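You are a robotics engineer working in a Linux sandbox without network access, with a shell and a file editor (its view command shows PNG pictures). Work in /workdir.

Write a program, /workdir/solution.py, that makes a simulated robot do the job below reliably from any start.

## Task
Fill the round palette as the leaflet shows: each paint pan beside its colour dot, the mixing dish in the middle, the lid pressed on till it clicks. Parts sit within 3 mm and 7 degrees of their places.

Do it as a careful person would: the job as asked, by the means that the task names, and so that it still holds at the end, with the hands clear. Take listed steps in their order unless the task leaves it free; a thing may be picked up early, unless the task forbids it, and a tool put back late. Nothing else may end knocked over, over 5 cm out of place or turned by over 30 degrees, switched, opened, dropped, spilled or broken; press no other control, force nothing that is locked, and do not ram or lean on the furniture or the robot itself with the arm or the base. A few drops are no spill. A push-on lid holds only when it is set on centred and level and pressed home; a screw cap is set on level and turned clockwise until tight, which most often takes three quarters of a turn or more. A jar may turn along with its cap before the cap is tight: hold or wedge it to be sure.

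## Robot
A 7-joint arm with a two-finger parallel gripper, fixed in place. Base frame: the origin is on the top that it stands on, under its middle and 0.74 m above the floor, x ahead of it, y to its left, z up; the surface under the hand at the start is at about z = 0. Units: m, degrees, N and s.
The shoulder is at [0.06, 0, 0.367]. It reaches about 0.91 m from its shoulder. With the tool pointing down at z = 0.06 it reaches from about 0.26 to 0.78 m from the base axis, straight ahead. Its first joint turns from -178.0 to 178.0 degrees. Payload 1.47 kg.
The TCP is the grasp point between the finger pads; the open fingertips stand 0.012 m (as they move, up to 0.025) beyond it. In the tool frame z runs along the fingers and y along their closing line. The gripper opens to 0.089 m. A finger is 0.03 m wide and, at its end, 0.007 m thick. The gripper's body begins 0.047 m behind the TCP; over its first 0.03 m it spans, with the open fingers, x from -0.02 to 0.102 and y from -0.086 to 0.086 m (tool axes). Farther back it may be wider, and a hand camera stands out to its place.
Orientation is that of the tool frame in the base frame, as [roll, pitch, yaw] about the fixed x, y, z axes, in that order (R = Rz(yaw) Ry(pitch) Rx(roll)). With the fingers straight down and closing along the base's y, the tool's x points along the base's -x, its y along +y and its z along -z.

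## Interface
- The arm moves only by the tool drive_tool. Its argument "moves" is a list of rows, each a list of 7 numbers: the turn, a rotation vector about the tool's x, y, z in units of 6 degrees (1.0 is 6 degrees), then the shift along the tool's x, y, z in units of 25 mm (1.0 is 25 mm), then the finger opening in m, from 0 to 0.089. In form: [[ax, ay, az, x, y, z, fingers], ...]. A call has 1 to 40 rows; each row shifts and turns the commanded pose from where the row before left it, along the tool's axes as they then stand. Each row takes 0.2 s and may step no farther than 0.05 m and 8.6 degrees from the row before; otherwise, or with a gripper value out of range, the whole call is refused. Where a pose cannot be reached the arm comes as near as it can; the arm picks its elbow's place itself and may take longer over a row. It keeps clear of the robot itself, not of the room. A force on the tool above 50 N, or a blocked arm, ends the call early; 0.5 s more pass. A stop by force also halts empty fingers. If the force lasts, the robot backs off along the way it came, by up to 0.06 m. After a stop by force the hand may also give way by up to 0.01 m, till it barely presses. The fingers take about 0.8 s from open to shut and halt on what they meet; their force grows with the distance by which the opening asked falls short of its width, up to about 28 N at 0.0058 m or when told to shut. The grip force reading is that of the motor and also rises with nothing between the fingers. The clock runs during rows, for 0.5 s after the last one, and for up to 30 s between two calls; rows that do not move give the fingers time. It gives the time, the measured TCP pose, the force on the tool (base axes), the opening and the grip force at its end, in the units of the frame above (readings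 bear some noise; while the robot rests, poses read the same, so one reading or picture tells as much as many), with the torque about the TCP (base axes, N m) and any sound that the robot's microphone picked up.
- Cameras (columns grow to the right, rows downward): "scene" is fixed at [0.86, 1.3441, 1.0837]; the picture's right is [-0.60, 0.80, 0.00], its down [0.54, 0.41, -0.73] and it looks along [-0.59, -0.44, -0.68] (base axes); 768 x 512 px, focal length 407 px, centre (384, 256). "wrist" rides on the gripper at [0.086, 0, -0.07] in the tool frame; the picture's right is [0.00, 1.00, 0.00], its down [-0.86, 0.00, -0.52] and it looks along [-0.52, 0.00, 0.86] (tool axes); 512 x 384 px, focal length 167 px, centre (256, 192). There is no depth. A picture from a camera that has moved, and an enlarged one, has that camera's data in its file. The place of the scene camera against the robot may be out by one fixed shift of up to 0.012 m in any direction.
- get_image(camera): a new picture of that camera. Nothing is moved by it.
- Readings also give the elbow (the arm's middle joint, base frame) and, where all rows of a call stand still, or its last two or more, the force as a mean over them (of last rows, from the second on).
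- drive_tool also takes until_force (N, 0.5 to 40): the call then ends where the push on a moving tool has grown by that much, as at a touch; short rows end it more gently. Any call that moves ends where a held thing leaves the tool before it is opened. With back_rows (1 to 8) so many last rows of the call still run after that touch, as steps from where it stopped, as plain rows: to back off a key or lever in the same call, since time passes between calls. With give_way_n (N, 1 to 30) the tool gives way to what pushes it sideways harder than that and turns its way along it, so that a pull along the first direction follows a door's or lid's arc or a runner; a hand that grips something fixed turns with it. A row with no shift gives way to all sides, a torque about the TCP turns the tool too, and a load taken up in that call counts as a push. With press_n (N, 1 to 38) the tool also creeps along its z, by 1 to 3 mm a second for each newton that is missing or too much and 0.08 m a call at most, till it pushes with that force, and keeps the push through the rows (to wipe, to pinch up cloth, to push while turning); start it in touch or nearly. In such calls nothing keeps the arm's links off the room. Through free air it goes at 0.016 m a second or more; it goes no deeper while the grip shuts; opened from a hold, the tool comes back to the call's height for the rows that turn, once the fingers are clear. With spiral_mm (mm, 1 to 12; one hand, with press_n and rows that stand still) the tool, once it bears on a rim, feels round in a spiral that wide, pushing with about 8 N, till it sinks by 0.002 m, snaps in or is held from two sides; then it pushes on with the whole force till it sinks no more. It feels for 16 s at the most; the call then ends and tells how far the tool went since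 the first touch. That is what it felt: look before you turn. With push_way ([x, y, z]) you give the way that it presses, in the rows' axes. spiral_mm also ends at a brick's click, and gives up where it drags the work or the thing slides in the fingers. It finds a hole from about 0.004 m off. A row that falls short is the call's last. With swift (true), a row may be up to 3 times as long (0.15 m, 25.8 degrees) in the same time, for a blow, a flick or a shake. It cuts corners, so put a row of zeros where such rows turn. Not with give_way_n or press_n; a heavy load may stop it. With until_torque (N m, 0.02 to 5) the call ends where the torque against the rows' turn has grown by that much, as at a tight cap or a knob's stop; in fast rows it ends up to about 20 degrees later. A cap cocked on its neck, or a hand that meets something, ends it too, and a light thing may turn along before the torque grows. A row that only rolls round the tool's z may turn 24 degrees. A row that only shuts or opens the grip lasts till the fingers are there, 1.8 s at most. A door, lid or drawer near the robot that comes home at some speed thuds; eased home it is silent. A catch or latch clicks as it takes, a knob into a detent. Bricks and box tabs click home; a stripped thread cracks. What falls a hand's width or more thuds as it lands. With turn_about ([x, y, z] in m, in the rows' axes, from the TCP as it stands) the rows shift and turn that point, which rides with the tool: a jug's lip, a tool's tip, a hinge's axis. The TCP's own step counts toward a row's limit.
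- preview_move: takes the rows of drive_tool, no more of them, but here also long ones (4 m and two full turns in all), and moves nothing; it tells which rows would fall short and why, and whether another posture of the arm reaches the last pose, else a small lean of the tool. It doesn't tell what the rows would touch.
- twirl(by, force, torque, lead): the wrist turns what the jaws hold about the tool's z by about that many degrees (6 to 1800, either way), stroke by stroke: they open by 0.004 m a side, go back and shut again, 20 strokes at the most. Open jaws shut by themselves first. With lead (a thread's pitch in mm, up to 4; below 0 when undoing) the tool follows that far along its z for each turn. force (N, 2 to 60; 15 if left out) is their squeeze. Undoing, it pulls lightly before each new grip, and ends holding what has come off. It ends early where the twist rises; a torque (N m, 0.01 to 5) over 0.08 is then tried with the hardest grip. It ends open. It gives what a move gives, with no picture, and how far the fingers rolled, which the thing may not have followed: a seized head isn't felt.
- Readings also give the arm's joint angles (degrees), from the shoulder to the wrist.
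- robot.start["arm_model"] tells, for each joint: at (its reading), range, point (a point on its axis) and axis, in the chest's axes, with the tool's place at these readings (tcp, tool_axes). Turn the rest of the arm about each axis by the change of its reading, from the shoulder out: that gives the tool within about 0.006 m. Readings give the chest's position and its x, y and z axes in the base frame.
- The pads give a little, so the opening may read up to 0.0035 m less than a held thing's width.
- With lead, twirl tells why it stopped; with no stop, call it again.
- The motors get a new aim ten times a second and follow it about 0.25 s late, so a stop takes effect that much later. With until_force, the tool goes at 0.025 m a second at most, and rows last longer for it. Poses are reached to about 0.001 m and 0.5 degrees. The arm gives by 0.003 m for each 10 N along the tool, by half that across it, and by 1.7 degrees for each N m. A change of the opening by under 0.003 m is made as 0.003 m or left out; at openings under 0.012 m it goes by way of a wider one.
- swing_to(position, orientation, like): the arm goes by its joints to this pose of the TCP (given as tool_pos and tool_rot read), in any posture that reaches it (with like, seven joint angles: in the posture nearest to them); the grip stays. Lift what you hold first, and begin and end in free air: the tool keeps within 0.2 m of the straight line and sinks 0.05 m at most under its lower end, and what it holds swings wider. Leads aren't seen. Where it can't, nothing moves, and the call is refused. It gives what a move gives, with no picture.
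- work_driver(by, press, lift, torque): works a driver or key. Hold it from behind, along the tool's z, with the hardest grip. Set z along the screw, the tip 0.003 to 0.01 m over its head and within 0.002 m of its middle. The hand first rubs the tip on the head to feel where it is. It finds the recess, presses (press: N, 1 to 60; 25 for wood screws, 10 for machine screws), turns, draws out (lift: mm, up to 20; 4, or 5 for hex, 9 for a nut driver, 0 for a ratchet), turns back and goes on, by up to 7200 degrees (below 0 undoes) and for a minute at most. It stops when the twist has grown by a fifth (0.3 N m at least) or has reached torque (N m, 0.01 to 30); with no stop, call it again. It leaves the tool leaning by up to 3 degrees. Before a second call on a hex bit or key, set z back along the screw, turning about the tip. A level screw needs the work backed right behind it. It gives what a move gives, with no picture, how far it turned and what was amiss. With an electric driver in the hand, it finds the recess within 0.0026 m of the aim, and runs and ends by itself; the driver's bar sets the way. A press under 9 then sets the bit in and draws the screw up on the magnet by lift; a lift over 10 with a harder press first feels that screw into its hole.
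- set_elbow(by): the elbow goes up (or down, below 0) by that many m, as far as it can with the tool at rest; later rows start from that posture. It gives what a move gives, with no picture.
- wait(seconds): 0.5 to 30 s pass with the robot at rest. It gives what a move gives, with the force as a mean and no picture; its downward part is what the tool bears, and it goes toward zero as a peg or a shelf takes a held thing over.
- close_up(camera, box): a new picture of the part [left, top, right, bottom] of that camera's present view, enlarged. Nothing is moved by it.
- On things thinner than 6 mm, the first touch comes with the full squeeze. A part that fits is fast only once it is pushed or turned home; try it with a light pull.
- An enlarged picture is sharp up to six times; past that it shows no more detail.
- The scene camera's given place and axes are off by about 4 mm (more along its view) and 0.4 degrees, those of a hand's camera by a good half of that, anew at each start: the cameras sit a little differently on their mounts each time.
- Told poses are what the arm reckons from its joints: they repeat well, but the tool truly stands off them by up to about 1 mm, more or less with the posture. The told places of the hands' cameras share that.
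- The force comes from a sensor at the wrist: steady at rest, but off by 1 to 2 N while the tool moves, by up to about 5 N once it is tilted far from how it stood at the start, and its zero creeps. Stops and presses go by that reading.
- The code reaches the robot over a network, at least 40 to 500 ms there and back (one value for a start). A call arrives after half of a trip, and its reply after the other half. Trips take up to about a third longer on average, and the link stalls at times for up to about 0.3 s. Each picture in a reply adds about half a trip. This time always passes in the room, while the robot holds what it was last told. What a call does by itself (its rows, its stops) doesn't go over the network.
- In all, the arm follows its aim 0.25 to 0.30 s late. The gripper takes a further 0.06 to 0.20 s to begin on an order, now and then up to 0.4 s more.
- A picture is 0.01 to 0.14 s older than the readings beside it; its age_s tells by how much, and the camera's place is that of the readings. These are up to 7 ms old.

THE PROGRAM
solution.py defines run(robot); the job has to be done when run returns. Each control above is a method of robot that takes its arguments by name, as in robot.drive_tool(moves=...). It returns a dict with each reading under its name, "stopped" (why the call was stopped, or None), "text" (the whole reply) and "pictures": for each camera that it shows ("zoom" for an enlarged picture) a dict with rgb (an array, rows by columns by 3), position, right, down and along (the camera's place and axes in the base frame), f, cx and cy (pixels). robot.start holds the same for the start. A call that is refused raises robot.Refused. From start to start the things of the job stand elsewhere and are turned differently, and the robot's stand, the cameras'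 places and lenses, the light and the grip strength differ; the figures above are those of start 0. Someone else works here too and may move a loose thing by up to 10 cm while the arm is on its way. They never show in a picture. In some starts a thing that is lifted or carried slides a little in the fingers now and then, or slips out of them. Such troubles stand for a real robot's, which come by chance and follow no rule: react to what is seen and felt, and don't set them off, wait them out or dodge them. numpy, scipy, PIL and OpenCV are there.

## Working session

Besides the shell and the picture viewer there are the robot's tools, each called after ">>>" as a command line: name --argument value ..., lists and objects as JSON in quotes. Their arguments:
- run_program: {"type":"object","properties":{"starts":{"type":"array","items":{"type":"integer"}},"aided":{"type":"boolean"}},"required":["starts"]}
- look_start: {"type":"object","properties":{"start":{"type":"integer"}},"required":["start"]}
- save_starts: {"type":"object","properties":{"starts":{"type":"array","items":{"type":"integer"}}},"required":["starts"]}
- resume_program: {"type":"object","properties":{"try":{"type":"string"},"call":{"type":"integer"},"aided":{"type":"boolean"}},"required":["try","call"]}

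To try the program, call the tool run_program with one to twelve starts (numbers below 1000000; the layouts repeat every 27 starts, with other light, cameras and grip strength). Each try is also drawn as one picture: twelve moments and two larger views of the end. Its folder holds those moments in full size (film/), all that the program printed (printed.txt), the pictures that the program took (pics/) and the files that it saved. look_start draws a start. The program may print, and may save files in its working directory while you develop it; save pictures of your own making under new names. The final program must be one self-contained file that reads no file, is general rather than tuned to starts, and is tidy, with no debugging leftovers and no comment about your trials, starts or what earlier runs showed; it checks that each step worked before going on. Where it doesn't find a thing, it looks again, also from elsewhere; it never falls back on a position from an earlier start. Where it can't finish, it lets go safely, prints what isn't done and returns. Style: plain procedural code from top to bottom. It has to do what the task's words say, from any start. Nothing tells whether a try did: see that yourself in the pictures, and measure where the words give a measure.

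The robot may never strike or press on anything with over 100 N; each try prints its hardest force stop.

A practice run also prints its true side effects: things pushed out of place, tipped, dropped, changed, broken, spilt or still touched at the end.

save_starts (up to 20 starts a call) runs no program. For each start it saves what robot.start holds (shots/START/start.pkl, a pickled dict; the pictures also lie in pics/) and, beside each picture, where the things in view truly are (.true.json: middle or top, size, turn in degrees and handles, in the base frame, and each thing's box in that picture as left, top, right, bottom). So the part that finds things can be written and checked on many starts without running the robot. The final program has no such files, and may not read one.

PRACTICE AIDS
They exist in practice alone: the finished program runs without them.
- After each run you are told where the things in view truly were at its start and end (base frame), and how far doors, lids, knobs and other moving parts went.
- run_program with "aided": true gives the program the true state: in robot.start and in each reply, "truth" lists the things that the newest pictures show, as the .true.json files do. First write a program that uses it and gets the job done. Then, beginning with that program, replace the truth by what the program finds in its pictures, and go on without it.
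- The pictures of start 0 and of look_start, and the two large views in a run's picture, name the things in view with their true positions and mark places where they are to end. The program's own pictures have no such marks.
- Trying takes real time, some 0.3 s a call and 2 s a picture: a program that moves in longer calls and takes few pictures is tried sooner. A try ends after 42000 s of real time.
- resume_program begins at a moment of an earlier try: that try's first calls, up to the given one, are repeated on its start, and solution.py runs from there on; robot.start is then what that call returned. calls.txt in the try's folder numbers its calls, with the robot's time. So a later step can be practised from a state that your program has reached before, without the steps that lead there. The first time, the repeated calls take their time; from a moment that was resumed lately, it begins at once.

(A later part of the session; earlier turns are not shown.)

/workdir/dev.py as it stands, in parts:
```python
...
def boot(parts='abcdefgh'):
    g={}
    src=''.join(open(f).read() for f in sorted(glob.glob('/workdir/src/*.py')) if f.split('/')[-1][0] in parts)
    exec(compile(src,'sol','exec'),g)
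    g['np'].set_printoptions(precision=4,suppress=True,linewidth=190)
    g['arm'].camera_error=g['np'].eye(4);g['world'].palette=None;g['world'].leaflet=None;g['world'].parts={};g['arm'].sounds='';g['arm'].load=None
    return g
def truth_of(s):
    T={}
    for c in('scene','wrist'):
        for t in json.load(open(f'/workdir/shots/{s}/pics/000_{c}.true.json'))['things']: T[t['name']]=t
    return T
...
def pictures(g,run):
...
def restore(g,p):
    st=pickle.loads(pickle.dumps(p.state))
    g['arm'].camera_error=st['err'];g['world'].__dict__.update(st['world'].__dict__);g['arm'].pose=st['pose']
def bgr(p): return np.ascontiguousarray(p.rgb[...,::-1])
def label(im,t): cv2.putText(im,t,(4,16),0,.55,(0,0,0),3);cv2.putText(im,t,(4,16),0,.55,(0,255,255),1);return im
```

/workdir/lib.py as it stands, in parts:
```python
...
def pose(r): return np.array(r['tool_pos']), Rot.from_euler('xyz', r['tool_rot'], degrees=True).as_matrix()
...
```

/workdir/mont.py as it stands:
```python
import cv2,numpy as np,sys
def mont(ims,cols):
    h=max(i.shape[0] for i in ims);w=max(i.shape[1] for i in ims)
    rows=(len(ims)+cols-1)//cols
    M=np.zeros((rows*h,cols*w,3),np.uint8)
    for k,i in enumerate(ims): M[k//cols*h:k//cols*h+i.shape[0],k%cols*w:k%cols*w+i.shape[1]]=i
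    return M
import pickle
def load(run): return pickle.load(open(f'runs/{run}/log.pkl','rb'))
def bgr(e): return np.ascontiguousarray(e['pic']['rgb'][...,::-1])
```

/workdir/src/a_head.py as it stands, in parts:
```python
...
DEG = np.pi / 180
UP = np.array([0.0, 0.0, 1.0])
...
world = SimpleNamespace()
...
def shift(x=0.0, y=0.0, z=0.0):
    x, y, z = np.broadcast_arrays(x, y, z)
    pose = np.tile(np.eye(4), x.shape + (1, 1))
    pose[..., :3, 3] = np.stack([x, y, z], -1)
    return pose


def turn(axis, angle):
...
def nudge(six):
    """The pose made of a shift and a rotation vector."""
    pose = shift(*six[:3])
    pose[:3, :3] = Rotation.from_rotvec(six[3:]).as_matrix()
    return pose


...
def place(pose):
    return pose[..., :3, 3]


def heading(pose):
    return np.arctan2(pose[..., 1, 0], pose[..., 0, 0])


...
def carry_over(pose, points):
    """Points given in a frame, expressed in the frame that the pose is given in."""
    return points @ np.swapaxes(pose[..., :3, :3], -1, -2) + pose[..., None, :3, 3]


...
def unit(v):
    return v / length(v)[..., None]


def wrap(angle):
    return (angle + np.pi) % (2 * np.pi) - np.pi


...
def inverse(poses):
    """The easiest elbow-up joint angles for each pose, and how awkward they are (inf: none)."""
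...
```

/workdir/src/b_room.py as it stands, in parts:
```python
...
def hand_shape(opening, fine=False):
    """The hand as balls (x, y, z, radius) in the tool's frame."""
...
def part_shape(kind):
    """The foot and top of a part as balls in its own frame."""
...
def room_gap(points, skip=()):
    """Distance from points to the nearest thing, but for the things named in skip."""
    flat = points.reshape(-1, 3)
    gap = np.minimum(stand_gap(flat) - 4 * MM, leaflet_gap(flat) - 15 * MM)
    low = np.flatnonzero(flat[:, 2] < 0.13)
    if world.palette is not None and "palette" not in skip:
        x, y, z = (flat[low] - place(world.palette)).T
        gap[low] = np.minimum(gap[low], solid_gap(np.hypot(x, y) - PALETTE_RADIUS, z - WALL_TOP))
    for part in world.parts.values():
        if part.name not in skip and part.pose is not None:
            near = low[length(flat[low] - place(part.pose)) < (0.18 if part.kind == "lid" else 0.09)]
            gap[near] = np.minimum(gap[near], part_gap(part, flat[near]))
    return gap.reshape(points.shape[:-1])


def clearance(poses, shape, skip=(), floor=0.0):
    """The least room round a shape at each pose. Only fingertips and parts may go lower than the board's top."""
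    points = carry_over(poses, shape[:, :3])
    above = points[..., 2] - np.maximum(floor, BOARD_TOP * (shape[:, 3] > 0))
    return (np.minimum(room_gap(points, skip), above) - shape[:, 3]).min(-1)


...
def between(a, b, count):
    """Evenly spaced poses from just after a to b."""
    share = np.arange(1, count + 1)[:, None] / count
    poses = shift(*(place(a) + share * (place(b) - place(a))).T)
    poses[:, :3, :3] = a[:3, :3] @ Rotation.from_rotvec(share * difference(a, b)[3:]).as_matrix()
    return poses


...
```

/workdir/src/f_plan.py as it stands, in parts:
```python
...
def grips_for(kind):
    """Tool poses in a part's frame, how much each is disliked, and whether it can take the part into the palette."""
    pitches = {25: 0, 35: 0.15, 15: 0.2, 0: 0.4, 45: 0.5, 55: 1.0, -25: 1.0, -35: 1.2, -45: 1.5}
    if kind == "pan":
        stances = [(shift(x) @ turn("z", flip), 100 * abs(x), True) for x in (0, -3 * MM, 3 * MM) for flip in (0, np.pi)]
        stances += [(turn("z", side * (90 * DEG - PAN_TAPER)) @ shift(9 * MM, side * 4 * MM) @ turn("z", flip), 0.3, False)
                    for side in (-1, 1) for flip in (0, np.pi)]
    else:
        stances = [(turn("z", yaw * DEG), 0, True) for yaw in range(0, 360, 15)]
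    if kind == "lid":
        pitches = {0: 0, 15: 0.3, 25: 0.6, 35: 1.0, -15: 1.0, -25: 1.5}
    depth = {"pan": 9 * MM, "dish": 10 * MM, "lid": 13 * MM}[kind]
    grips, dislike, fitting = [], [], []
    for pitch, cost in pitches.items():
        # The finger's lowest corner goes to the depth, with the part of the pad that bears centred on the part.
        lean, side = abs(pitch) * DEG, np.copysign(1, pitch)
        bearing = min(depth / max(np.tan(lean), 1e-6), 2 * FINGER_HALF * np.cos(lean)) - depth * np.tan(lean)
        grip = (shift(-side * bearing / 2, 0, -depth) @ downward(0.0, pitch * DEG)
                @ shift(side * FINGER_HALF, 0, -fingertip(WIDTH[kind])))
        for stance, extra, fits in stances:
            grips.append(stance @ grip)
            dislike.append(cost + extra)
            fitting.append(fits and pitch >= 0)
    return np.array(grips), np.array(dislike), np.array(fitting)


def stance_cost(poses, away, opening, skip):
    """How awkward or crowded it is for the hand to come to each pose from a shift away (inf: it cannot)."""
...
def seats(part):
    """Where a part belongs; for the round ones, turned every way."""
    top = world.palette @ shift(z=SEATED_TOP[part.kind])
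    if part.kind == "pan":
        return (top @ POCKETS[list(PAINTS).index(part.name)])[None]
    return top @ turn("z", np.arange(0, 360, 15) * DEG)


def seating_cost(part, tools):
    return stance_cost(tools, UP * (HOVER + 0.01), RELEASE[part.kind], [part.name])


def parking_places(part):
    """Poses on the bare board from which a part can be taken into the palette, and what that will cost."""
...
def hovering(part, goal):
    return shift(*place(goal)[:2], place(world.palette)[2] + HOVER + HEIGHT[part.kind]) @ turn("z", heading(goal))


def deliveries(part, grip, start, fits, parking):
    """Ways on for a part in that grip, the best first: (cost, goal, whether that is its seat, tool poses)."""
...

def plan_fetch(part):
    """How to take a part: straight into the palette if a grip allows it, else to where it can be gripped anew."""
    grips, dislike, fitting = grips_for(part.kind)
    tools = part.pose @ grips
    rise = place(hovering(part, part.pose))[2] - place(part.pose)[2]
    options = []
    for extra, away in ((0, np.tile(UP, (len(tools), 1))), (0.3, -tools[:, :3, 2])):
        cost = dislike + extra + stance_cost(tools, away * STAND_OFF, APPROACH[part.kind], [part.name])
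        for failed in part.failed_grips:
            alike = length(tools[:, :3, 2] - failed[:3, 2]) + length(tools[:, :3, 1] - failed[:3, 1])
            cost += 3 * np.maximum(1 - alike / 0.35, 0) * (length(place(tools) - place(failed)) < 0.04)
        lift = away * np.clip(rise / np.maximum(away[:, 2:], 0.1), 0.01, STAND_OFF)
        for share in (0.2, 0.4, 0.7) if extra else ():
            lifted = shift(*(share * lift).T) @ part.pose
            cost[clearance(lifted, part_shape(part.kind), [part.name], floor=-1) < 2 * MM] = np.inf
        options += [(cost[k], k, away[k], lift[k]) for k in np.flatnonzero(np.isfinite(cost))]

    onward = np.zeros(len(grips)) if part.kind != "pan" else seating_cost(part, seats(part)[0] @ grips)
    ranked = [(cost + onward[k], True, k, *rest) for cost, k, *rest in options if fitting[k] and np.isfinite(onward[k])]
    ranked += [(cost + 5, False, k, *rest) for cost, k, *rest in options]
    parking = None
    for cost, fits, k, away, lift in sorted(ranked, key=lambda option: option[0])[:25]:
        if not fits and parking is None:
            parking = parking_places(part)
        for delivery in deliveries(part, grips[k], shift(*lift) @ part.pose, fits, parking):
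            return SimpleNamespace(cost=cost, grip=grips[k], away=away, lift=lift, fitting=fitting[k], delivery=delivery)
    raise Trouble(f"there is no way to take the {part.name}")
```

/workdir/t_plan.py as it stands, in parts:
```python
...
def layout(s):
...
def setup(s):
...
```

View /workdir/start0/pics/000_scene.png

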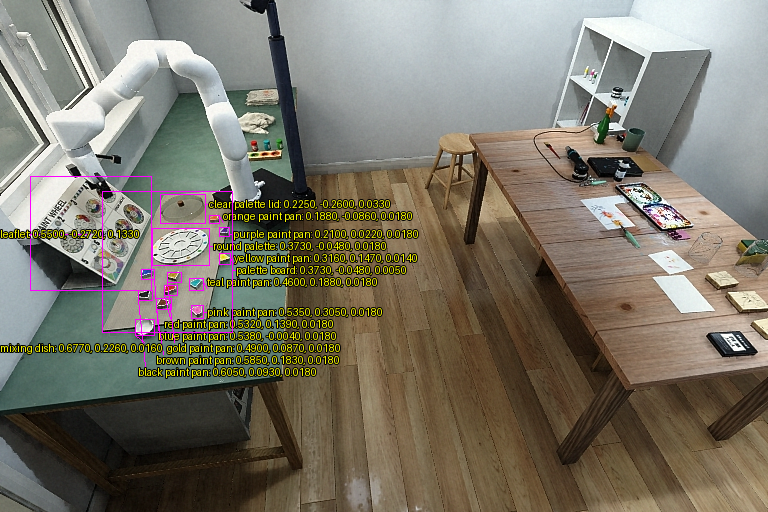

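```bash
cd /workdir && cat t_plan.py t_dbg.py show.py t_parts.py t_mv.py; ls runs; cat shots/0/pics/000_scene.true.json | head -c 1800
```

```text
from dev import *
g=boot();globals().update(g)
import re
def layout(s):
    "true layout from saved starts and runs"
    T=truth_of(s)
    for f in glob.glob('runs/*_start*/log.pkl'):
        if int(re.search(r'start(\d+)',f).group(1))%27==s and int(f[5:8])>=11 and int(f[5:8])<=13:
            L=pickle.load(open(f,'rb'))
            for e in L:
                for n,t in e.get('T',{}).items(): T.setdefault(n,t)
    return T
def setup(s):
    T=layout(s)
    lid=T['clear palette lid']
    if 'round palette' in T: c=T['round palette']['centre'];yaw=T['round palette']['yaw']
    else:
        d=pickle.load(open(f'shots/{s}/start.pkl','rb'));note(d);p=spot_palette(read_picture(d['pictures']['wrist']))
        if p is None: c=[.444,.023];yaw=-135
        else: c=place(p);yaw=round((heading(p)/DEG-90)/45)*45
    B=shift(c[0],c[1],0)@turn('z',yaw*DEG)
    world.palette=B@shift(z=DOT_HEIGHT)@turn('z',90*DEG)
    world.leaflet=SimpleNamespace(pose=B@shift(0,.173),slope=60*DEG,half_width=.23,depth=.16)
    world.parts={}
    for n in [*PAINTS,'dish','lid']:
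        kind='pan' if n in PAINTS else n
        t=T.get({'dish':'mixing dish','lid':'clear palette lid'}.get(n,n+' paint pan'))
        if t is None:
            xy={'orange':(.225,-.11,-20),'green':(.29,-.11,-20),'grey':(.355,-.11,-8),'purple':(.155,-.11,-8)}[n]
            pose=B@shift(xy[0],xy[1],.026)@turn('z',xy[2]*DEG)
        else:
            l=carry_over(np.linalg.inv(B),np.array([t['centre']]))[0];out=np.array([np.sign(l[0]),0,0]) if abs(l[0])-.395>abs(l[1])-.165 else np.array([0,np.sign(l[1]),0])
            ax=np.cross(UP,B[:3,:3]@out)
            pose=shift(*t['centre'])@nudge(np.r_[0,0,0,ax*t['tilt']*DEG])@turn('z',t['yaw']*DEG)@shift(z=HEIGHT[kind]/2-.0005*(kind=='pan'))
        world.parts[n]=SimpleNamespace(name=n,kind=kind,pose=pose,views=[],last_seen=place(pose),seated=False,failed_grips=[])
    l=carry_over(np.linalg.inv(B),GROUND);world.bare=(abs(l[:,0])<.365)&(abs(l[:,1])<.135)
    return B
def pitch_of(grip): return round(np.degrees(np.arcsin(grip[2,0])))
def solve():
    out=[]
    for p in world.parts.values():
        txt=p.name[:3]
        for k in range(4):
            try: pl=plan_fetch(p)
            except Trouble as e: txt+=' FAIL';p.pose=seats(p)[0];break
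            txt+=f"{'' if pl.delivery.fits else '*'}{pitch_of(pl.grip)}{'/' if pl.away[2]<.999 else ''}"+(f"({pl.cost:.1f})" if pl.cost%5>2.5 else '')+' '
            p.pose=pl.delivery.goal;p.last_seen=place(p.pose)
            if pl.delivery.fits: break
        else: txt+='LOOP'
        out.append(txt.strip())
    return out
if __name__=='__main__':
  for s in map(int,sys.argv[1:]):
    setup(s);t=time.time();print(s,'|'.join(solve()),round(time.time()-t))
from t_plan import *
s,name=int(sys.argv[1]),sys.argv[2]
setup(s)
for p in world.parts.values():
    if p.name==name: break
    p.pose=seats(p)[0]
print(place(p.pose),heading(p.pose)/DEG,tilt(p.pose)/DEG)
G,d,f=grips_for(p.kind);T=p.pose@G
q,c=inverse(T);gap=clearance(T,hand_shape(APPROACH[p.kind],True),[name])
c1=stance_cost(T,UP*STAND_OFF,APPROACH[p.kind],[name]);c2=stance_cost(T,-T[:,:3,2]*STAND_OFF,APPROACH[p.kind],[name])
on=seating_cost(p,seats(p)[0]@G)
for k in range(len(G)):
    if gap[k]>-float(sys.argv[3]) and (np.isfinite(c[k]) or '-v' in sys.argv): print(k,pitch_of(G[k]),f[k],'yaw',round(heading(T[k])/DEG),'ik %.1f gap %.1f up %.1f along %.1f on %.1f'%(c[k],gap[k]*1000,c1[k],c2[k],on[k]),np.degrees(q[k]).round())
pk=parking_places(p);print(place(pk[0][::12]),pk[1].reshape(-1,12).round(1))
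from dev import *
g=boot();P=pictures(g,sys.argv[1])
a=int(sys.argv[2]) if len(sys.argv)>2 else 0;b=int(sys.argv[3]) if len(sys.argv)>3 else 10**6
ims=[label(bgr(p),f'{p.i} {p.tag} z{p.f/166.6:.1f}') for p in P if a<=p.i<=b]
n=len(ims);cols=2 if n<=4 else 3 if n<=9 else 4 if n<=16 else 5
M=mont(ims,cols)
if M.shape[1]>2000: M=cv2.resize(M,None,fx=2000/M.shape[1],fy=2000/M.shape[1],interpolation=cv2.INTER_AREA)
cv2.imwrite('m1.png',M)
from dev import *
g=boot();globals().update(g)
def tname(n): return n.replace(' paint pan','').replace('mixing ','').replace('clear palette ','')
def draw(im,p,v,col):
    for u in project(p,carry_over(v.pose,outline_seen(v.kind,v.pose,v.eye)[0])): cv2.circle(im,(int(round(u[0])),int(round(u[1]))),1,col,-1)
if __name__=='__main__':
  ims=[];stat={}
  for run in sys.argv[1:]:
    for p in pictures(g,run):
        if not p.tag: continue
        restore(g,p);t=time.time();V=spot_parts(p);dt=time.time()-t;im=bgr(p);bad=False
        tr={tname(n):t for n,t in p.T.items() if 'pan' in n or 'dish' in n or 'lid' in n};hit=set()
        for v in V:
            c=place(v.pose@shift(z=-HEIGHT[v.kind]/2))
            n=min(tr,key=lambda n:length(c-tr[n]['centre']));e=(c-tr[n]['centre'])*1000
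            ok=length(e)<12 and (n==v.kind or (v.kind=='pan' and n in PAINTS))
            draw(im,p,v,(0,255,0) if ok else (0,0,255))
            if ok:
                hit.add(n);stat.setdefault((v.kind,p.tag[:4]),[]).append([*e,tilt(v.pose)/DEG-tr[n]['tilt'],wrap(heading(v.pose)-tr[n]['yaw']*DEG)/DEG*(v.kind=='pan'),v.support])
                stat.setdefault(n,[]).append(v.colour)
            else: print(run,p.i,'FALSE',v.kind,c,round(v.support,2),v.colour,round(tilt(v.pose)/DEG));bad=True
        for n,t in tr.items():
            c=np.array(t['centre'])+[0,0,t['size'][2]/2];R=ring(8)*(0.024 if n in PAINTS else .03)+c
            if n not in hit and in_frame(p,R).all() and in_sight(place(camera(p)),R).all(): print(run,p.i,'MISS',n,t['tilt']);bad=True
        stat.setdefault('time',[]).append([dt])
        if bad: ims.append(label(im,f'{run} {p.i}'))
  for k,v in sorted(stat.items(),key=str):
    v=np.array(v);print(k,len(v),'mean',v.mean(0).round(2),'sd',v.std(0).round(2),'min',v.min(0).round(2),'max',v.max(0).round(2))
  if ims: cv2.imwrite('m1.png',mont(ims[:12],4))
from dev import *
g=boot();globals().update(g)
L=calls(sys.argv[1]);last={};pos=None
for i,e in enumerate(L):
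    if 'tool_pos' in e.get('r',{}): pos=e['r']['tool_pos'];tm=e['r']['time']
    for n,t in e.get('T',{}).items():
        c=np.array(t['centre'])
        if n in last and length(c-last[n])>.003: print(i,tm,n,last[n],c,'tool',pos,e['tag'])
        last[n]=c
    if len(sys.argv)>2 and int(sys.argv[2])<=i<=int(sys.argv[3]): print('   ',i,e['name'],pos,e.get('r',{}).get('tool_rot'),e['tag'])
002_start1
004_start0
005_start11
006_start11
007_start11
008_start11
009_start11
010_start11
011_start18
011_start23
012_start0
012_start10
012_start12
012_start13
012_start20
012_start5
012_start8
012_start9
013_start10
013_start13
013_start35
{"time_s": 0.0, "things": [{"name": "yellow paint pan", "centre": [0.316, 0.147, 0.014], "size": [0.037, 0.036, 0.017], "yaw": -10.0, "tilt": 15, "foot_top_z": [-0.001, 0.029], "box": [219, 253, 230, 264]}, {"name": "orange paint pan", "centre": [0.188, -0.086, 0.018], "size": [0.037, 0.036, 0.017], "yaw": 61.0, "tilt": 0, "foot_top_z": [0.009, 0.026], "box": [209, 215, 219, 223]}, {"name": "red paint pan", "centre": [0.532, 0.139, 0.018], "size": [0.037, 0.036, 0.017], "yaw": -130.0, "tilt": 0, "foot_top_z": [0.009, 0.026], "box": [164, 285, 177, 295]}, {"name": "pink paint pan", "centre": [0.535, 0.305, 0.018], "size": [0.037, 0.036, 0.017], "yaw": 161.0, "tilt": 0, "foot_top_z": [0.009, 0.026], "box": [191, 305, 203, 318]}, {"name": "purple paint pan", "centre": [0.21, 0.022, 0.018], "size": [0.037, 0.036, 0.017], "yaw": -55.0, "tilt": 0, "foot_top_z": [0.009, 0.026], "box": [219, 227, 229, 236]}, {"name": "blue paint pan", "centre": [0.538, -0.004, 0.018], "size": [0.037, 0.036, 0.017], "yaw": -132.0, "tilt": 0, "foot_top_z": [0.009, 0.026], "box": [141, 269, 154, 279]}, {"name": "teal paint pan", "centre": [0.46, 0.188, 0.018], "size": [0.037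, 0.036, 0.017], "yaw": -85.0, "tilt": 0, "foot_top_z": [0.009, 0.026], "box": [189, 278, 203, 290]}, {"name": "gold paint pan", "centre": [0.49, 0.087, 0.018], "size": [0.037, 0.036, 0.017], "yaw": 35.0, "tilt": 0, "foot_top_z": [0.009, 0.026], "box": [167, 272, 181, 282]}, {"name": "brown paint pan", "centre": [0.585, 0.183, 0.018], "size": [0.037, 0.036, 0.017], "yaw": -147.0, "tilt": 0, "foot_top_z": [0.009, 0.026], "box": [156, 298, 171, 309]}, {"name": "black paint pan", "centre": [0.605, 0.093, 0.018], "size": [0.037, 0.036, 0.017], "yaw": 49.0, "tilt": 0, "foot_top_z": [0.009, 0.026], "box": [138, 290, 152, 300]}, {"nam
```

```bash
cd /workdir && python3 - <<'E'
from dev import *
for s in (0,9,23):
    T=truth_of(s)
    print(s,{k:(v['centre'],v['size'],v['yaw'],v['tilt']) for k,v in T.items() if 'pan' not in k})
E
python3 - <<'E'
import re
p='/workdir/src/f_plan.py';s=open(p).read()
s=s.replace('''    ranked = [(cost + onward[k], True, k, *rest) for cost, k, *rest in options if fitting[k] and np.isfinite(onward[k])]
    ranked += [(cost + 5, False, k, *rest) for cost, k, *rest in options]
    parking = None
    for cost, fits, k, away, lift in sorted(ranked, key=lambda option: option[0])[:25]:
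''','''    direct = [(cost + onward[k], True, k, *rest) for cost, k, *rest in options if fitting[k] and np.isfinite(onward[k])]
    staged = [(cost + 5, False, k, *rest) for cost, k, *rest in options]
    parking = None
    for cost, fits, k, away, lift in cheapest(cheapest(direct * homeward)[:14] + cheapest(staged)[:14]):
''')
s=s.replace('''def plan_fetch(part):
''','''def cheapest(options):
    return sorted(options, key=lambda option: option[0])


def plan_fetch(part, homeward=True):
''')
s=s.replace("45: 0.5, 55: 1.0, -25","45: 0.5, 55: 1.0, 65: 2.0, -25")
open(p,'w').write(s)
E
timeout 570 python3 t_plan.py 0 1 2 3 4 5 6 7 8 9 23
```

```text
0 {'mixing dish': ([0.677, 0.226, 0.016], [0.054, 0.054, 0.022], 159.0, 17), 'clear palette lid': ([0.225, -0.26, 0.033], [0.178, 0.178, 0.048], -135.0, 0), 'leaflet': ([0.55, -0.272, 0.133], [0.42, 0.193, 0.265], -137.0, 0), 'round palette': ([0.373, -0.048, 0.018], [0.212, 0.212, 0.017], -135.0, 0), 'palette board': ([0.373, -0.048, 0.005], [0.79, 0.33, 0.009], -135.0, 0)}
9 {'mixing dish': ([0.818, 0.221, 0.017], [0.054, 0.054, 0.022], -165.0, 21), 'clear palette lid': ([0.296, -0.19, 0.033], [0.178, 0.178, 0.048], -135.0, 0), 'round palette': ([0.444, 0.023, 0.018], [0.212, 0.212, 0.017], -135.0, 0), 'palette board': ([0.444, 0.023, 0.005], [0.79, 0.33, 0.009], -135.0, 0), 'leaflet': ([0.644, -0.18, 0.133], [0.42, 0.193, 0.265], -136.0, 0)}
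23 {'mixing dish': ([0.68, 0.216, 0.017], [0.054, 0.054, 0.022], -91.0, 22), 'clear palette lid': ([0.225, -0.26, 0.033], [0.178, 0.178, 0.048], -135.0, 0), 'round palette': ([0.373, -0.048, 0.018], [0.212, 0.212, 0.017], -135.0, 0), 'palette board': ([0.373, -0.048, 0.005], [0.79, 0.33, 0.009], -135.0, 0)}
0 yel15|ora*25 15|red0|pin25|pur*35 25|blu15|tea15|gre*-25 15|gol35|bro25|gre25|bla25|dis25|lid0 13
1 yel25|ora*25 25|red25|pin25|pur15|blu25|tea25|gre*25 25|gol25|bro25|gre*-25 25|bla25|dis25|lid0 9
2 yel25|ora65/(4.8)|red25|pin25|pur*25/ 25|blu25|tea15|gre*25 15|gol0|bro25|gre*25 25|bla25|dis25|lid0 7
3 yel0|ora*25 25|red15|pin15|pur*25/ 25|blu15(2.6)|tea15|gre15|gol15|bro25|gre25|bla25|dis25|lid0 14
4 yel0|ora45(2.9)|red25|pin15|pur25|blu25|tea25|gre*25 25|gol25|bro25|gre*25 25|bla25|dis25|lid0 7
5 yel0|ora35|red25|pin25|pur15|blu25|tea25|gre*45/ 25|gol25|bro25|gre*-25/ 25|bla25|dis25|lid0 11
6 yel0|ora*25/ 25|red25|pin25|pur*35 15|blu15|tea25|gre*-25 15|gol0|bro25|gre25|bla25|dis25|lid0 12
7 yel15|ora35|red25|pin25|pur35|blu25|tea25|gre*45/ 25|gol35|bro25|gre*-25/ 25|bla25|dis25|lid0 6
8 yel0|ora45(2.9)|red25|pin25|pur15|blu25|tea35|gre*25 25|gol25|bro25|gre*25 25|bla25|dis25|lid0 8
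9 yel15|ora25|red25|pin35|pur15|blu25|tea25|gre*45/ 25|gol25|bro25|gre*-25/ 25|bla FAIL|dis45|lid0 8
23 yel15|ora*25/ 25|red0|pin25|pur FAIL|blu25|tea15|gre*-25 15|gol25|bro25|gre25|bla25|dis25|lid0 7
```

```bash
cd /workdir && timeout 570 python3 t_plan.py 14 15 16 17 18 19 21 22 24 25 26
```

```text
14 yel0|ora35|red25|pin*45 25|pur*25 15|blu25|tea25|gre*45/ 25|gol25|bro25|gre*-25/ 25|bla25|dis25|lid0 16
15 yel15|ora35|red25|pin*25 25|pur45/|blu25|tea25|gre*45/ 25|gol25|bro25|gre*-25/ 25|bla0|dis25|lid0 8
16 yel25|ora*25 25|red25|pin25|pur15|blu25|tea25|gre*25 25|gol25|bro25|gre*-25 25|bla FAIL|dis25|lid0 11
17 yel15|ora*35 25|red25|pin*25 25|pur*35 15|blu25|tea25|gre*45/ 25|gol25|bro25|gre*-25/ 25|bla25|dis25|lid0 19
18 yel15|ora*25 25|red25|pin25|pur15|blu25|tea25|gre*45/ 25|gol25|bro25|gre*-25/ 25|bla25|dis25|lid0 13
19 yel25|ora35|red25|pin25|pur25|blu25|tea25|gre*45/ 25|gol25|bro25|gre*-25/ 25|bla25|dis25|lid0 8
21 yel25|ora0|red25|pin25|pur25|blu25|tea35|gre15/(4.0)|gol25|bro25|gre*-25 25|bla25|dis25|lid0 7
22 yel25|ora15(3.1)|red25|pin25|pur*35 15|blu*25 25|tea35|gre*45/ 25|gol25|bro15|gre*-25/ 25|bla25|dis25|lid0 14
24 yel25|ora25|red25|pin25|pur*35 15|blu25|tea25|gre*45/ 15|gol25|bro25|gre*-25/ 25|bla25|dis25|lid0 12
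25 yel0|ora35|red25|pin25|pur*25 15|blu25|tea15|gre*45/ 25|gol25|bro25|gre*-25/ 25|bla25|dis25|lid0 10
26 yel15|ora35|red25|pin25|pur15|blu25|tea25|gre*45/ 25|gol25|bro25|gre*-25/ 25|bla25|dis35|lid0 8
```

```bash
cd /workdir && python3 t_dbg.py 16 black 0.02 | head -40; python3 t_dbg.py 23 purple 0.006 | head -30; python3 - <<'E'
from t_plan import *
for s in (9,16,23):
    B=setup(s);T=layout(s)
    for n in ('black paint pan','purple paint pan','leaflet'):
        if n in T: print(s,n,carry_over(np.linalg.inv(B),np.array([T[n]['centre']]))[0],T[n]['yaw']-heading(B)/DEG,T[n]['tilt'],T[n]['foot_top_z'])
E
```

```text
[ 0.595  -0.4743  0.0227] -127.22537304458714 16.99999999999999
[[ 0.48  -0.18   0.026]
 [ 0.52  -0.24   0.026]
 [ 0.52  -0.32   0.026]
 [ 0.56  -0.18   0.026]] [[0.9 0.9 0.9 0.8 0.9 0.9 1.1 0.8 0.9 0.9 1.  0.7]
 [1.3 1.1 1.1 1.  1.1 1.  1.3 1.  1.1 1.1 1.2 0.9]
 [1.4 1.3 1.2 1.2 1.6 1.3 1.2 1.2 1.3 1.3 1.5 1.1]
 [1.6 1.5 1.5 1.4 1.4 1.5 1.7 1.4 1.4 1.5 1.5 1.4]]
[ 0.156 -0.049  0.026] 38.0 0.0
47 45 False yaw 143 ik 1.0 gap -5.9 up inf along inf on inf [ -75.   29.   33.  156.  -23.   48. -160.]
55 55 True yaw -142 ik 1.0 gap -5.2 up inf along inf on 3.4 [ 56.  36. -31. 156.   5.  46. 158.]
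57 55 False yaw 143 ik 1.2 gap -0.6 up inf along inf on inf [ -69.   37.   28.  147.  -20.   59. -161.]
65 65 True yaw -142 ik 1.1 gap -4.9 up inf along inf on 3.4 [ 54.  45. -27. 148.   5.  56. 159.]
67 65 False yaw 143 ik 1.3 gap 5.1 up inf along 1.4 on inf [ -65.   45.   24.  138.  -17.   69. -162.]
96 -45 False yaw -37 ik 0.0 gap -5.9 up inf along inf on inf [-34.  23.   1. 157.   3.  45.   0.]
[[ 0.4    0.14   0.026]
 [ 0.52   0.28   0.026]
 [ 0.6    0.1    0.026]
 [ 0.36  -0.22   0.026]] [[1.2 1.3 1.3 1.3 1.1 1.  1.5 2.1 1.1 1.  1.2 1.4]
 [1.6 1.1 1.5 1.3 1.2 1.1 1.3 3.2 1.4 1.1 1.2 1.3]
 [1.4 1.5 1.6 1.4 1.4 1.3 2.6 2.  1.3 1.4 1.5 1.6]
 [1.9 1.9 1.7 1.6 2.1 2.8 1.8 1.6 1.7 2.2 1.8 1.8]]
9 black paint pan [-0.2645  0.1711  0.016 ] 291.0 22 [-0.001, 0.033]
9 purple paint pan [ 0.0078 -0.2793  0.009 ] 40.0 0 [0.0, 0.017]
9 leaflet [0.0021 0.285  0.133 ] -1.0 0 [0.0, 0.265]
16 black paint pan [-0.265   0.1734  0.015 ] 54.0 17 [-0.001, 0.031]
16 purple paint pan [ 0.113  -0.1626  0.018 ] 337.0 0 [0.009, 0.026]
23 black paint pan [-0.2892  0.1506  0.018 ] 169.0 0 [0.009, 0.026]
23 purple paint pan [ 0.1541 -0.1527  0.018 ] 173.0 0 [0.009, 0.026]
23 leaflet [0.0042 0.2885 0.133 ] 0.0 0 [0.0, 0.265]
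```

```bash
cd /workdir && python3 - <<'E'
from dev import *
g=boot()
P=pictures(g,'012_start9')
print([(p.i,p.tag) for p in P])
ims=[label(bgr(p),f'{p.i} {p.tag}') for p in P[:3]]+[label(bgr(p),f'{p.i} {p.tag}') for p in P if p.tag=='tile' or 'black' in p.tag]
cv2.imwrite('m1.png',mont(ims[:12],3))
E
```

```text
[(4, ''), (6, ''), (8, ''), (10, ''), (13, ''), (15, ''), (18, ''), (20, ''), (22, 'tile'), (24, 'tile'), (26, 'tile'), (28, 'tile'), (30, 'tile'), (32, 'tile'), (38, 'near grey paint pan'), (43, 'near grey paint pan'), (46, 'near mixing dish'), (48, 'near mixing dish'), (52, 'near clear palette lid'), (54, 'near clear palette lid'), (57, 'near pink paint pan'), (59, 'near pink paint pan'), (61, 'near blue paint pan'), (63, 'near blue paint pan'), (65, 'near red paint pan'), (67, 'near red paint pan')]
```

```bash
cd /workdir && python3 - <<'E'
from dev import *
g=boot();globals().update(g)
for run in ['011_start18','011_start23','012_start0','012_start9','012_start12','012_start5','012_start8','012_start20','013_start10','013_start13','013_start35']:
    P=pictures(g,run);p=P[-1];restore(g,p);lf=world.leaflet;t=p.T.get('leaflet')
    if lf is None or t is None: print(run,'none');continue
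    Tr=shift(*t['centre'][:2],0)@turn('z',t['yaw']*DEG)
    d=np.linalg.inv(Tr)@lf.pose
    print(run,(place(d)*1000).round(1),round(heading(d)/DEG,1),round(lf.slope/DEG,1),round(lf.half_width*1000))
E
```

```text
011_start18 [ -10.4 -100.7    0. ] -0.7 59.9 224
011_start23 [ -7.6 -99.    0. ] -0.3 60.0 221
012_start0 [   1.5 -104.7    0. ] 0.6 59.5 225
012_start9 [ -6.3 -98.6   0. ] -0.3 59.8 222
012_start12 [  -8.  -104.1    0. ] 0.1 59.8 233
012_start5 noneTraceback (most recent call last):
  File "<stdin>", line 4, in <module>
IndexError: list index out of range
```

View /workdir/m1.png

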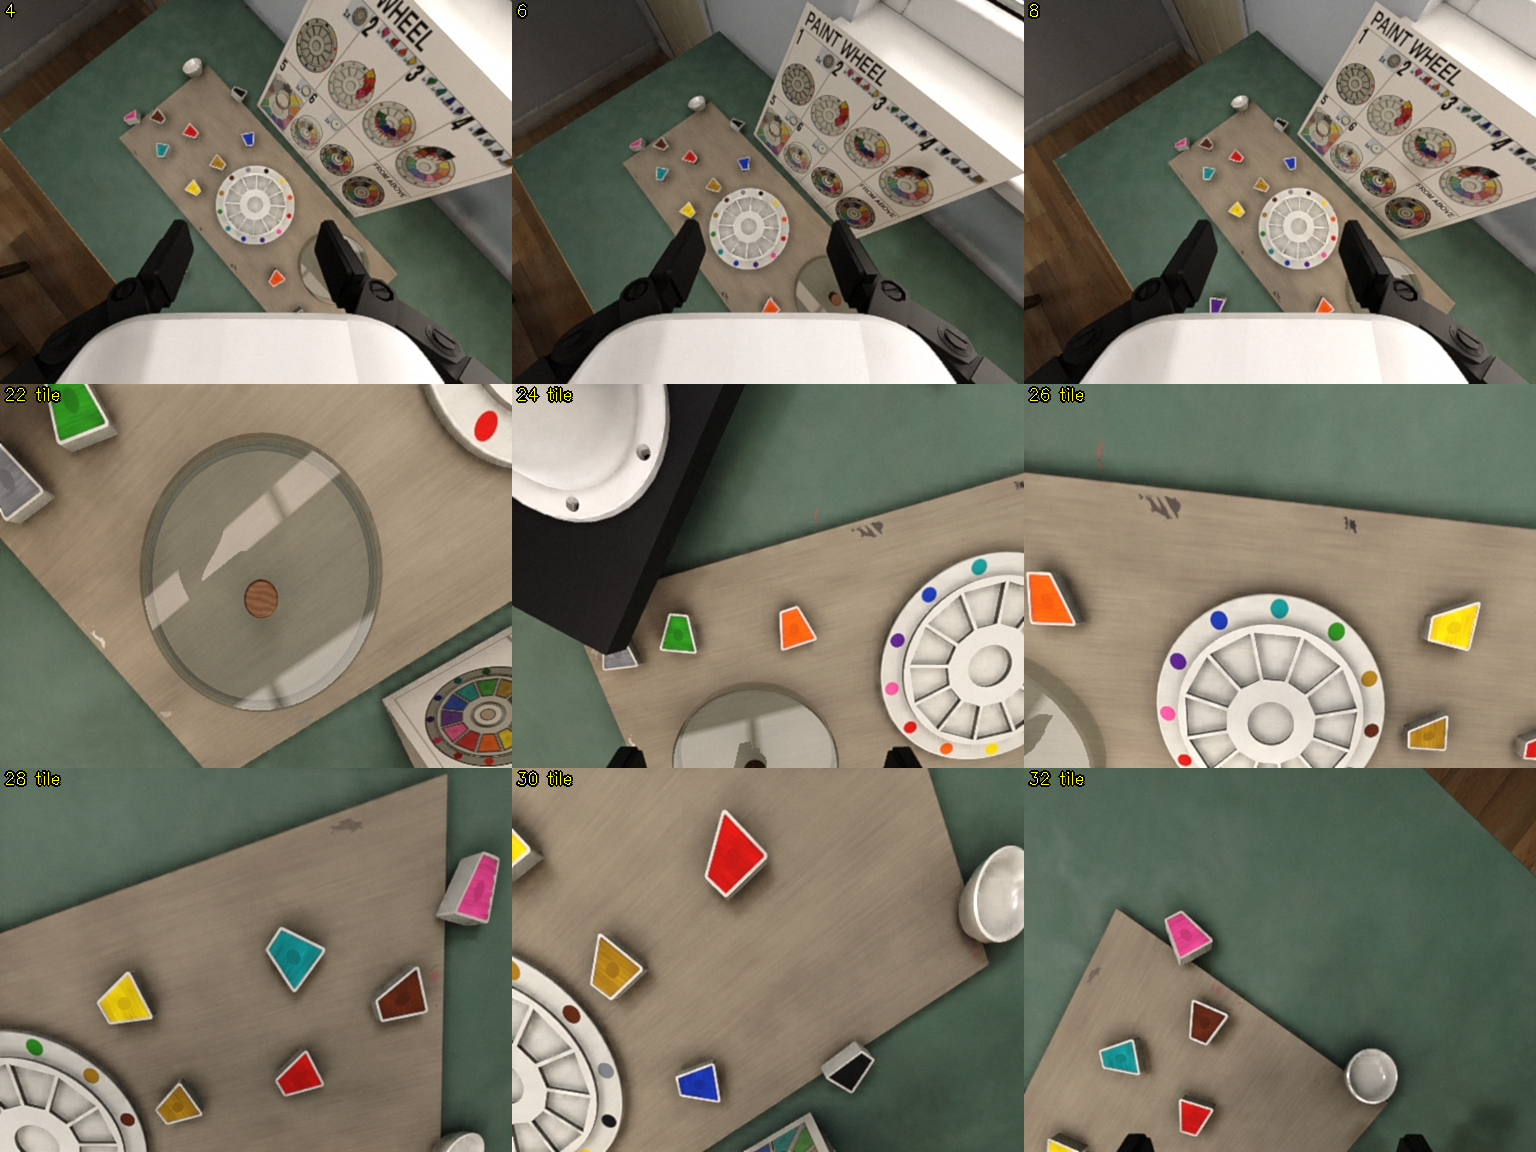

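```bash
cd /workdir && sed -i 's/leaflet_gap(flat) - 15 \* MM/leaflet_gap(flat) - 6 * MM/' src/b_room.py && sed -i 's/pose=B@shift(0,.173),slope=60\*DEG,half_width=.23/pose=B@shift(-.008,.182),slope=60*DEG,half_width=.23/' t_plan.py && python3 t_plan.py 9 16 23; python3 t_dbg.py 9 black 0.008 | head -20;  python3 t_dbg.py 16 black 0.008 | head -20; python3 - <<'E'
from t_plan import *
setup(23)
for p in world.parts.values():
    if p.name=='purple': break
    p.pose=seats(p)[0]
G,d,f=grips_for('pan');k=67;tool=p.pose@G[k];away=-tool[:3,2]
rise = place(hovering(p, p.pose))[2] - place(p.pose)[2]
lift=away*np.clip(rise/away[2],.01,STAND_OFF);print(lift)
for share in (.2,.4,.7,1): print(clearance((shift(*share*lift)@p.pose)[None],part_shape('pan'),['purple'],floor=-1))
pk=parking_places(p)
print(seating_cost(p,pk[0]@G[k]).reshape(-1,12).round(1))
print([ (d.cost) for d in deliveries(p,G[k],shift(*lift)@p.pose,False,pk)])
E
```

```text
9 yel15|ora25|red25|pin35|pur15|blu25|tea25|gre*45/ 25|gol25|bro25|gre*-25/ 25|bla FAIL|dis45|lid0 7
16 yel25|ora*25 25|red25|pin25|pur15|blu25|tea25|gre*25 25|gol25|bro25|gre*-25 25|bla FAIL|dis25|lid0 9
23 yel15|ora*25/ 25|red0|pin25|pur FAIL|blu25|tea15|gre*-25 15|gol25|bro25|gre25|bla25|dis25|lid0 6
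[0.7541 0.0869 0.0234] 157.49007821714744 21.999999999999996
5 25 True yaw -26 ik 0.0 gap -6.4 up inf along inf on 1.3 [ 6. 63.  0. 69.  6. 40. 27.]
15 35 True yaw -27 ik 0.0 gap -5.5 up inf along inf on 0.9 [ 7. 59. -0. 82. -3. 24. 36.]
21 15 True yaw -25 ik 0.2 gap -8.0 up inf along inf on inf [ 4. 73.  1. 48. 10. 60. 24.]
25 15 True yaw -25 ik 0.1 gap -5.2 up inf along inf on inf [ 4. 72.  0. 50. 11. 59. 24.]
41 45 True yaw -29 ik 0.1 gap -6.4 up inf along inf on 0.7 [  9.  58.  -3.  88. -24.  11.  58.]
45 45 True yaw -29 ik 0.1 gap -4.7 up inf along inf on 0.9 [  9.  57.  -3.  89. -24.  11.  58.]
51 55 True yaw -31 ik 0.5 gap -5.0 up inf along inf on 0.9 [  8.  58.  -4.  86. -73.   9. 105.]
53 55 True yaw -31 ik 0.5 gap -7.2 up inf along inf on 1.0 [  8.  58.  -4.  86. -72.   9. 104.]
55 55 True yaw -31 ik 0.5 gap -4.8 up inf along inf on 1.1 [  8.  57.  -4.  87. -74.   9. 106.]
61 65 True yaw -33 ik 0.7 gap -5.3 up inf along inf on 1.3 [ 21.  70.   2.  75.  85. -28. -44.]
63 65 True yaw -33 ik 0.7 gap -6.3 up inf along inf on 1.8 [ 20.  70.   2.  73.  86. -28. -46.]
65 65 True yaw -33 ik 0.6 gap -4.9 up inf along inf on 1.6 [ 21.  69.   2.  76.  83. -28. -43.]
74 -25 False yaw 154 ik 0.0 gap -6.4 up inf along inf on 1.3 [   4.   63.    2.   69.    4.   40. -152.]
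84 -35 False yaw 153 ik 0.0 gap -5.5 up inf along inf on 0.9 [   7.   59.   -0.   82.   -3.   24. -144.]
90 -45 False yaw 151 ik 0.1 gap -6.4 up inf along inf on 0.7 [   9.   58.   -3.   88.  -24.   11. -122.]
94 -45 False yaw 151 ik 0.1 gap -4.7 up inf along inf on 0.8 [   9.   57.   -3.   89.  -24.   11. -122.]
[[0.44  0.2   0.026]
 [0.52  0.2   0.026]
 [0.58  0.14  0.026]
[ 0.595  -0.4743  0.0227] -127.22537304458714 16.99999999999999
58 55 False yaw -62 ik 0.0 gap -7.4 up inf along inf on inf [-43.  64.   0.  92.  -3. -18.  17.]
68 65 False yaw -65 ik 0.0 gap -6.6 up inf along inf on inf [-40.  68.  -0.  92.   6. -33.  11.]
[[ 0.48  -0.18   0.026]
 [ 0.52  -0.24   0.026]
 [ 0.52  -0.32   0.026]
 [ 0.56  -0.18   0.026]] [[0.9 0.9 0.9 0.8 0.9 0.9 1.1 0.8 0.9 0.9 1.  0.7]
 [1.3 1.1 1.1 1.  1.1 1.  1.3 1.  1.1 1.1 1.2 0.9]
 [1.4 1.3 1.2 1.2 1.6 1.3 1.2 1.2 1.3 1.3 1.5 1.1]
 [1.6 1.5 1.5 1.4 1.4 1.5 1.7 1.4 1.4 1.5 1.5 1.4]]
[ 0.0651 -0.0491  0.038 ]
[0.0166]
[0.0242]
[0.0356]
[0.0453]
[[2.1 0.8 1.6 1.9 1.1 0.5 0.7 2.1 0.7 inf 1.1 3.7]
 [0.5 1.1 inf inf inf inf 0.2 0.4 0.6 0.2 0.3 0.5]
 [inf inf inf inf inf inf 0.5 1.  0.2 0.7 0.3 1.6]
 [inf inf inf inf 0.7 inf inf 3.1 inf inf inf inf]]
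[]
```

```bash
cd /workdir && python3 - <<'E'
from t_plan import *
for s in (9,16):
  for hw,off in ((.212,0),(.23,-.008)):
    B=setup(s);world.leaflet=SimpleNamespace(pose=B@shift(off,.183),slope=60*DEG,half_width=hw,depth=.16)
    p=world.parts['black'];G,d,f=grips_for('pan')
    for roll in (0,12,-12):
        ax=unit(G[:,:3,0]*[1,1,0]+1e-9*G[:,:3,2])
        R=np.array([nudge(np.r_[0,0,0,a*roll*DEG]) for a in ax])
        T=p.pose@R@G
        c1=stance_cost(T,UP*STAND_OFF,APPROACH[p.kind],['black']);c2=stance_cost(T,-T[:,:3,2]*STAND_OFF,APPROACH[p.kind],['black'])
        gap=clearance(T,hand_shape(APPROACH[p.kind],True),['black'])
        ok=np.isfinite(inverse(T)[1])
        print(s,hw,roll,np.isfinite(c1).sum(),np.isfinite(c2).sum(),np.minimum(c1,c2).min().round(2),(gap[ok].max()*1000).round(1))
setup(23)
for p in world.parts.values():
    if p.name=='purple': break
    p.pose=seats(p)[0]
G,d,f=grips_for('pan');k=67;grip=G[k];tool=p.pose@G[k];away=-tool[:3,2]
start=shift(0.0651,-0.0491,0.038)@p.pose
pk=parking_places(p);goals,costs=pk
costs = costs + seating_cost(p, goals @ grip) + 0.15 * np.abs(wrap(heading(goals) - heading(start)))
for k in np.argsort(costs)[:4]:
    hover=hovering(p,goals[k]);poses=between(start,hover,12)
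    q,c=inverse(poses@grip);print(place(hover),heading(hover)/DEG,heading(start)/DEG);print(c.round(1),(clearance(poses@grip,hand_shape(.036),['purple'])*1000).round());print((q[:,6]/DEG).round())
E
```

```text
9 0.212 0 23 23 0.0 13.2
9 0.212 12 20 20 0.0 15.9
9 0.212 -12 20 20 0.0 15.9
9 0.23 0 0 0 inf -4.4
9 0.23 12 0 0 inf -2.3
9 0.23 -12 0 0 inf -2.0
16 0.212 0 0 0 inf -5.7
16 0.212 12 5 5 0.35 15.7
16 0.212 -12 9 9 0.15 16.8
16 0.23 0 0 0 inf -5.7
16 0.23 12 4 4 0.35 12.6
16 0.23 -12 6 6 0.15 12.6
[0.52  0.28  0.067] -90.00000000000001 38.0
[1.3 1.1 1.1 1.2 1.7 2.9 4.2 0.4 0.8 1.5 0.9 0.2] [30. 30. 28. 28. 30. 39. 40. 40. 35. 32. 40. 46.]
[-163. -162. -161. -162. -164. -171.  -85.  -30.  -33.  -18.    7.    9.]
[0.52  0.28  0.067] -59.99999999999999 38.0
[1.3 1.1 1.  1.  1.2 1.6 2.2 1.2 0.5 0.3 0.3 0.2] [30. 29. 28. 28. 30. 40. 40. 40. 38. 32. 36. 43.]
[-163. -162. -161. -161. -162. -164. -170.  -10.  -14.  -16.  -15.   -9.]
[0.4   0.14  0.067] 150.0 38.0
[1.6 1.7 1.7 1.6 1.5 1.4 1.3 1.2 1.  0.8 0.6 0.5] [29. 28. 30. 30. 30. 31. 31. 31. 31. 41. 41. 43.]
[-165. -165.  165.  165.  165.  165.  164.  163.  162.  161.  160.  158.]
[0.52  0.28  0.067] 180.0 38.0
[1.6 1.7 1.8 1.7 1.6 1.3 1.  0.6 0.3 0.1 0.1 0.2] [28. 29. 30. 30. 30. 32. 42. 42. 34. 32. 32. 45.]
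[-165. -165.  166.  166.  166.  165.  163.  161.  157.  153.  148.  143.]
```

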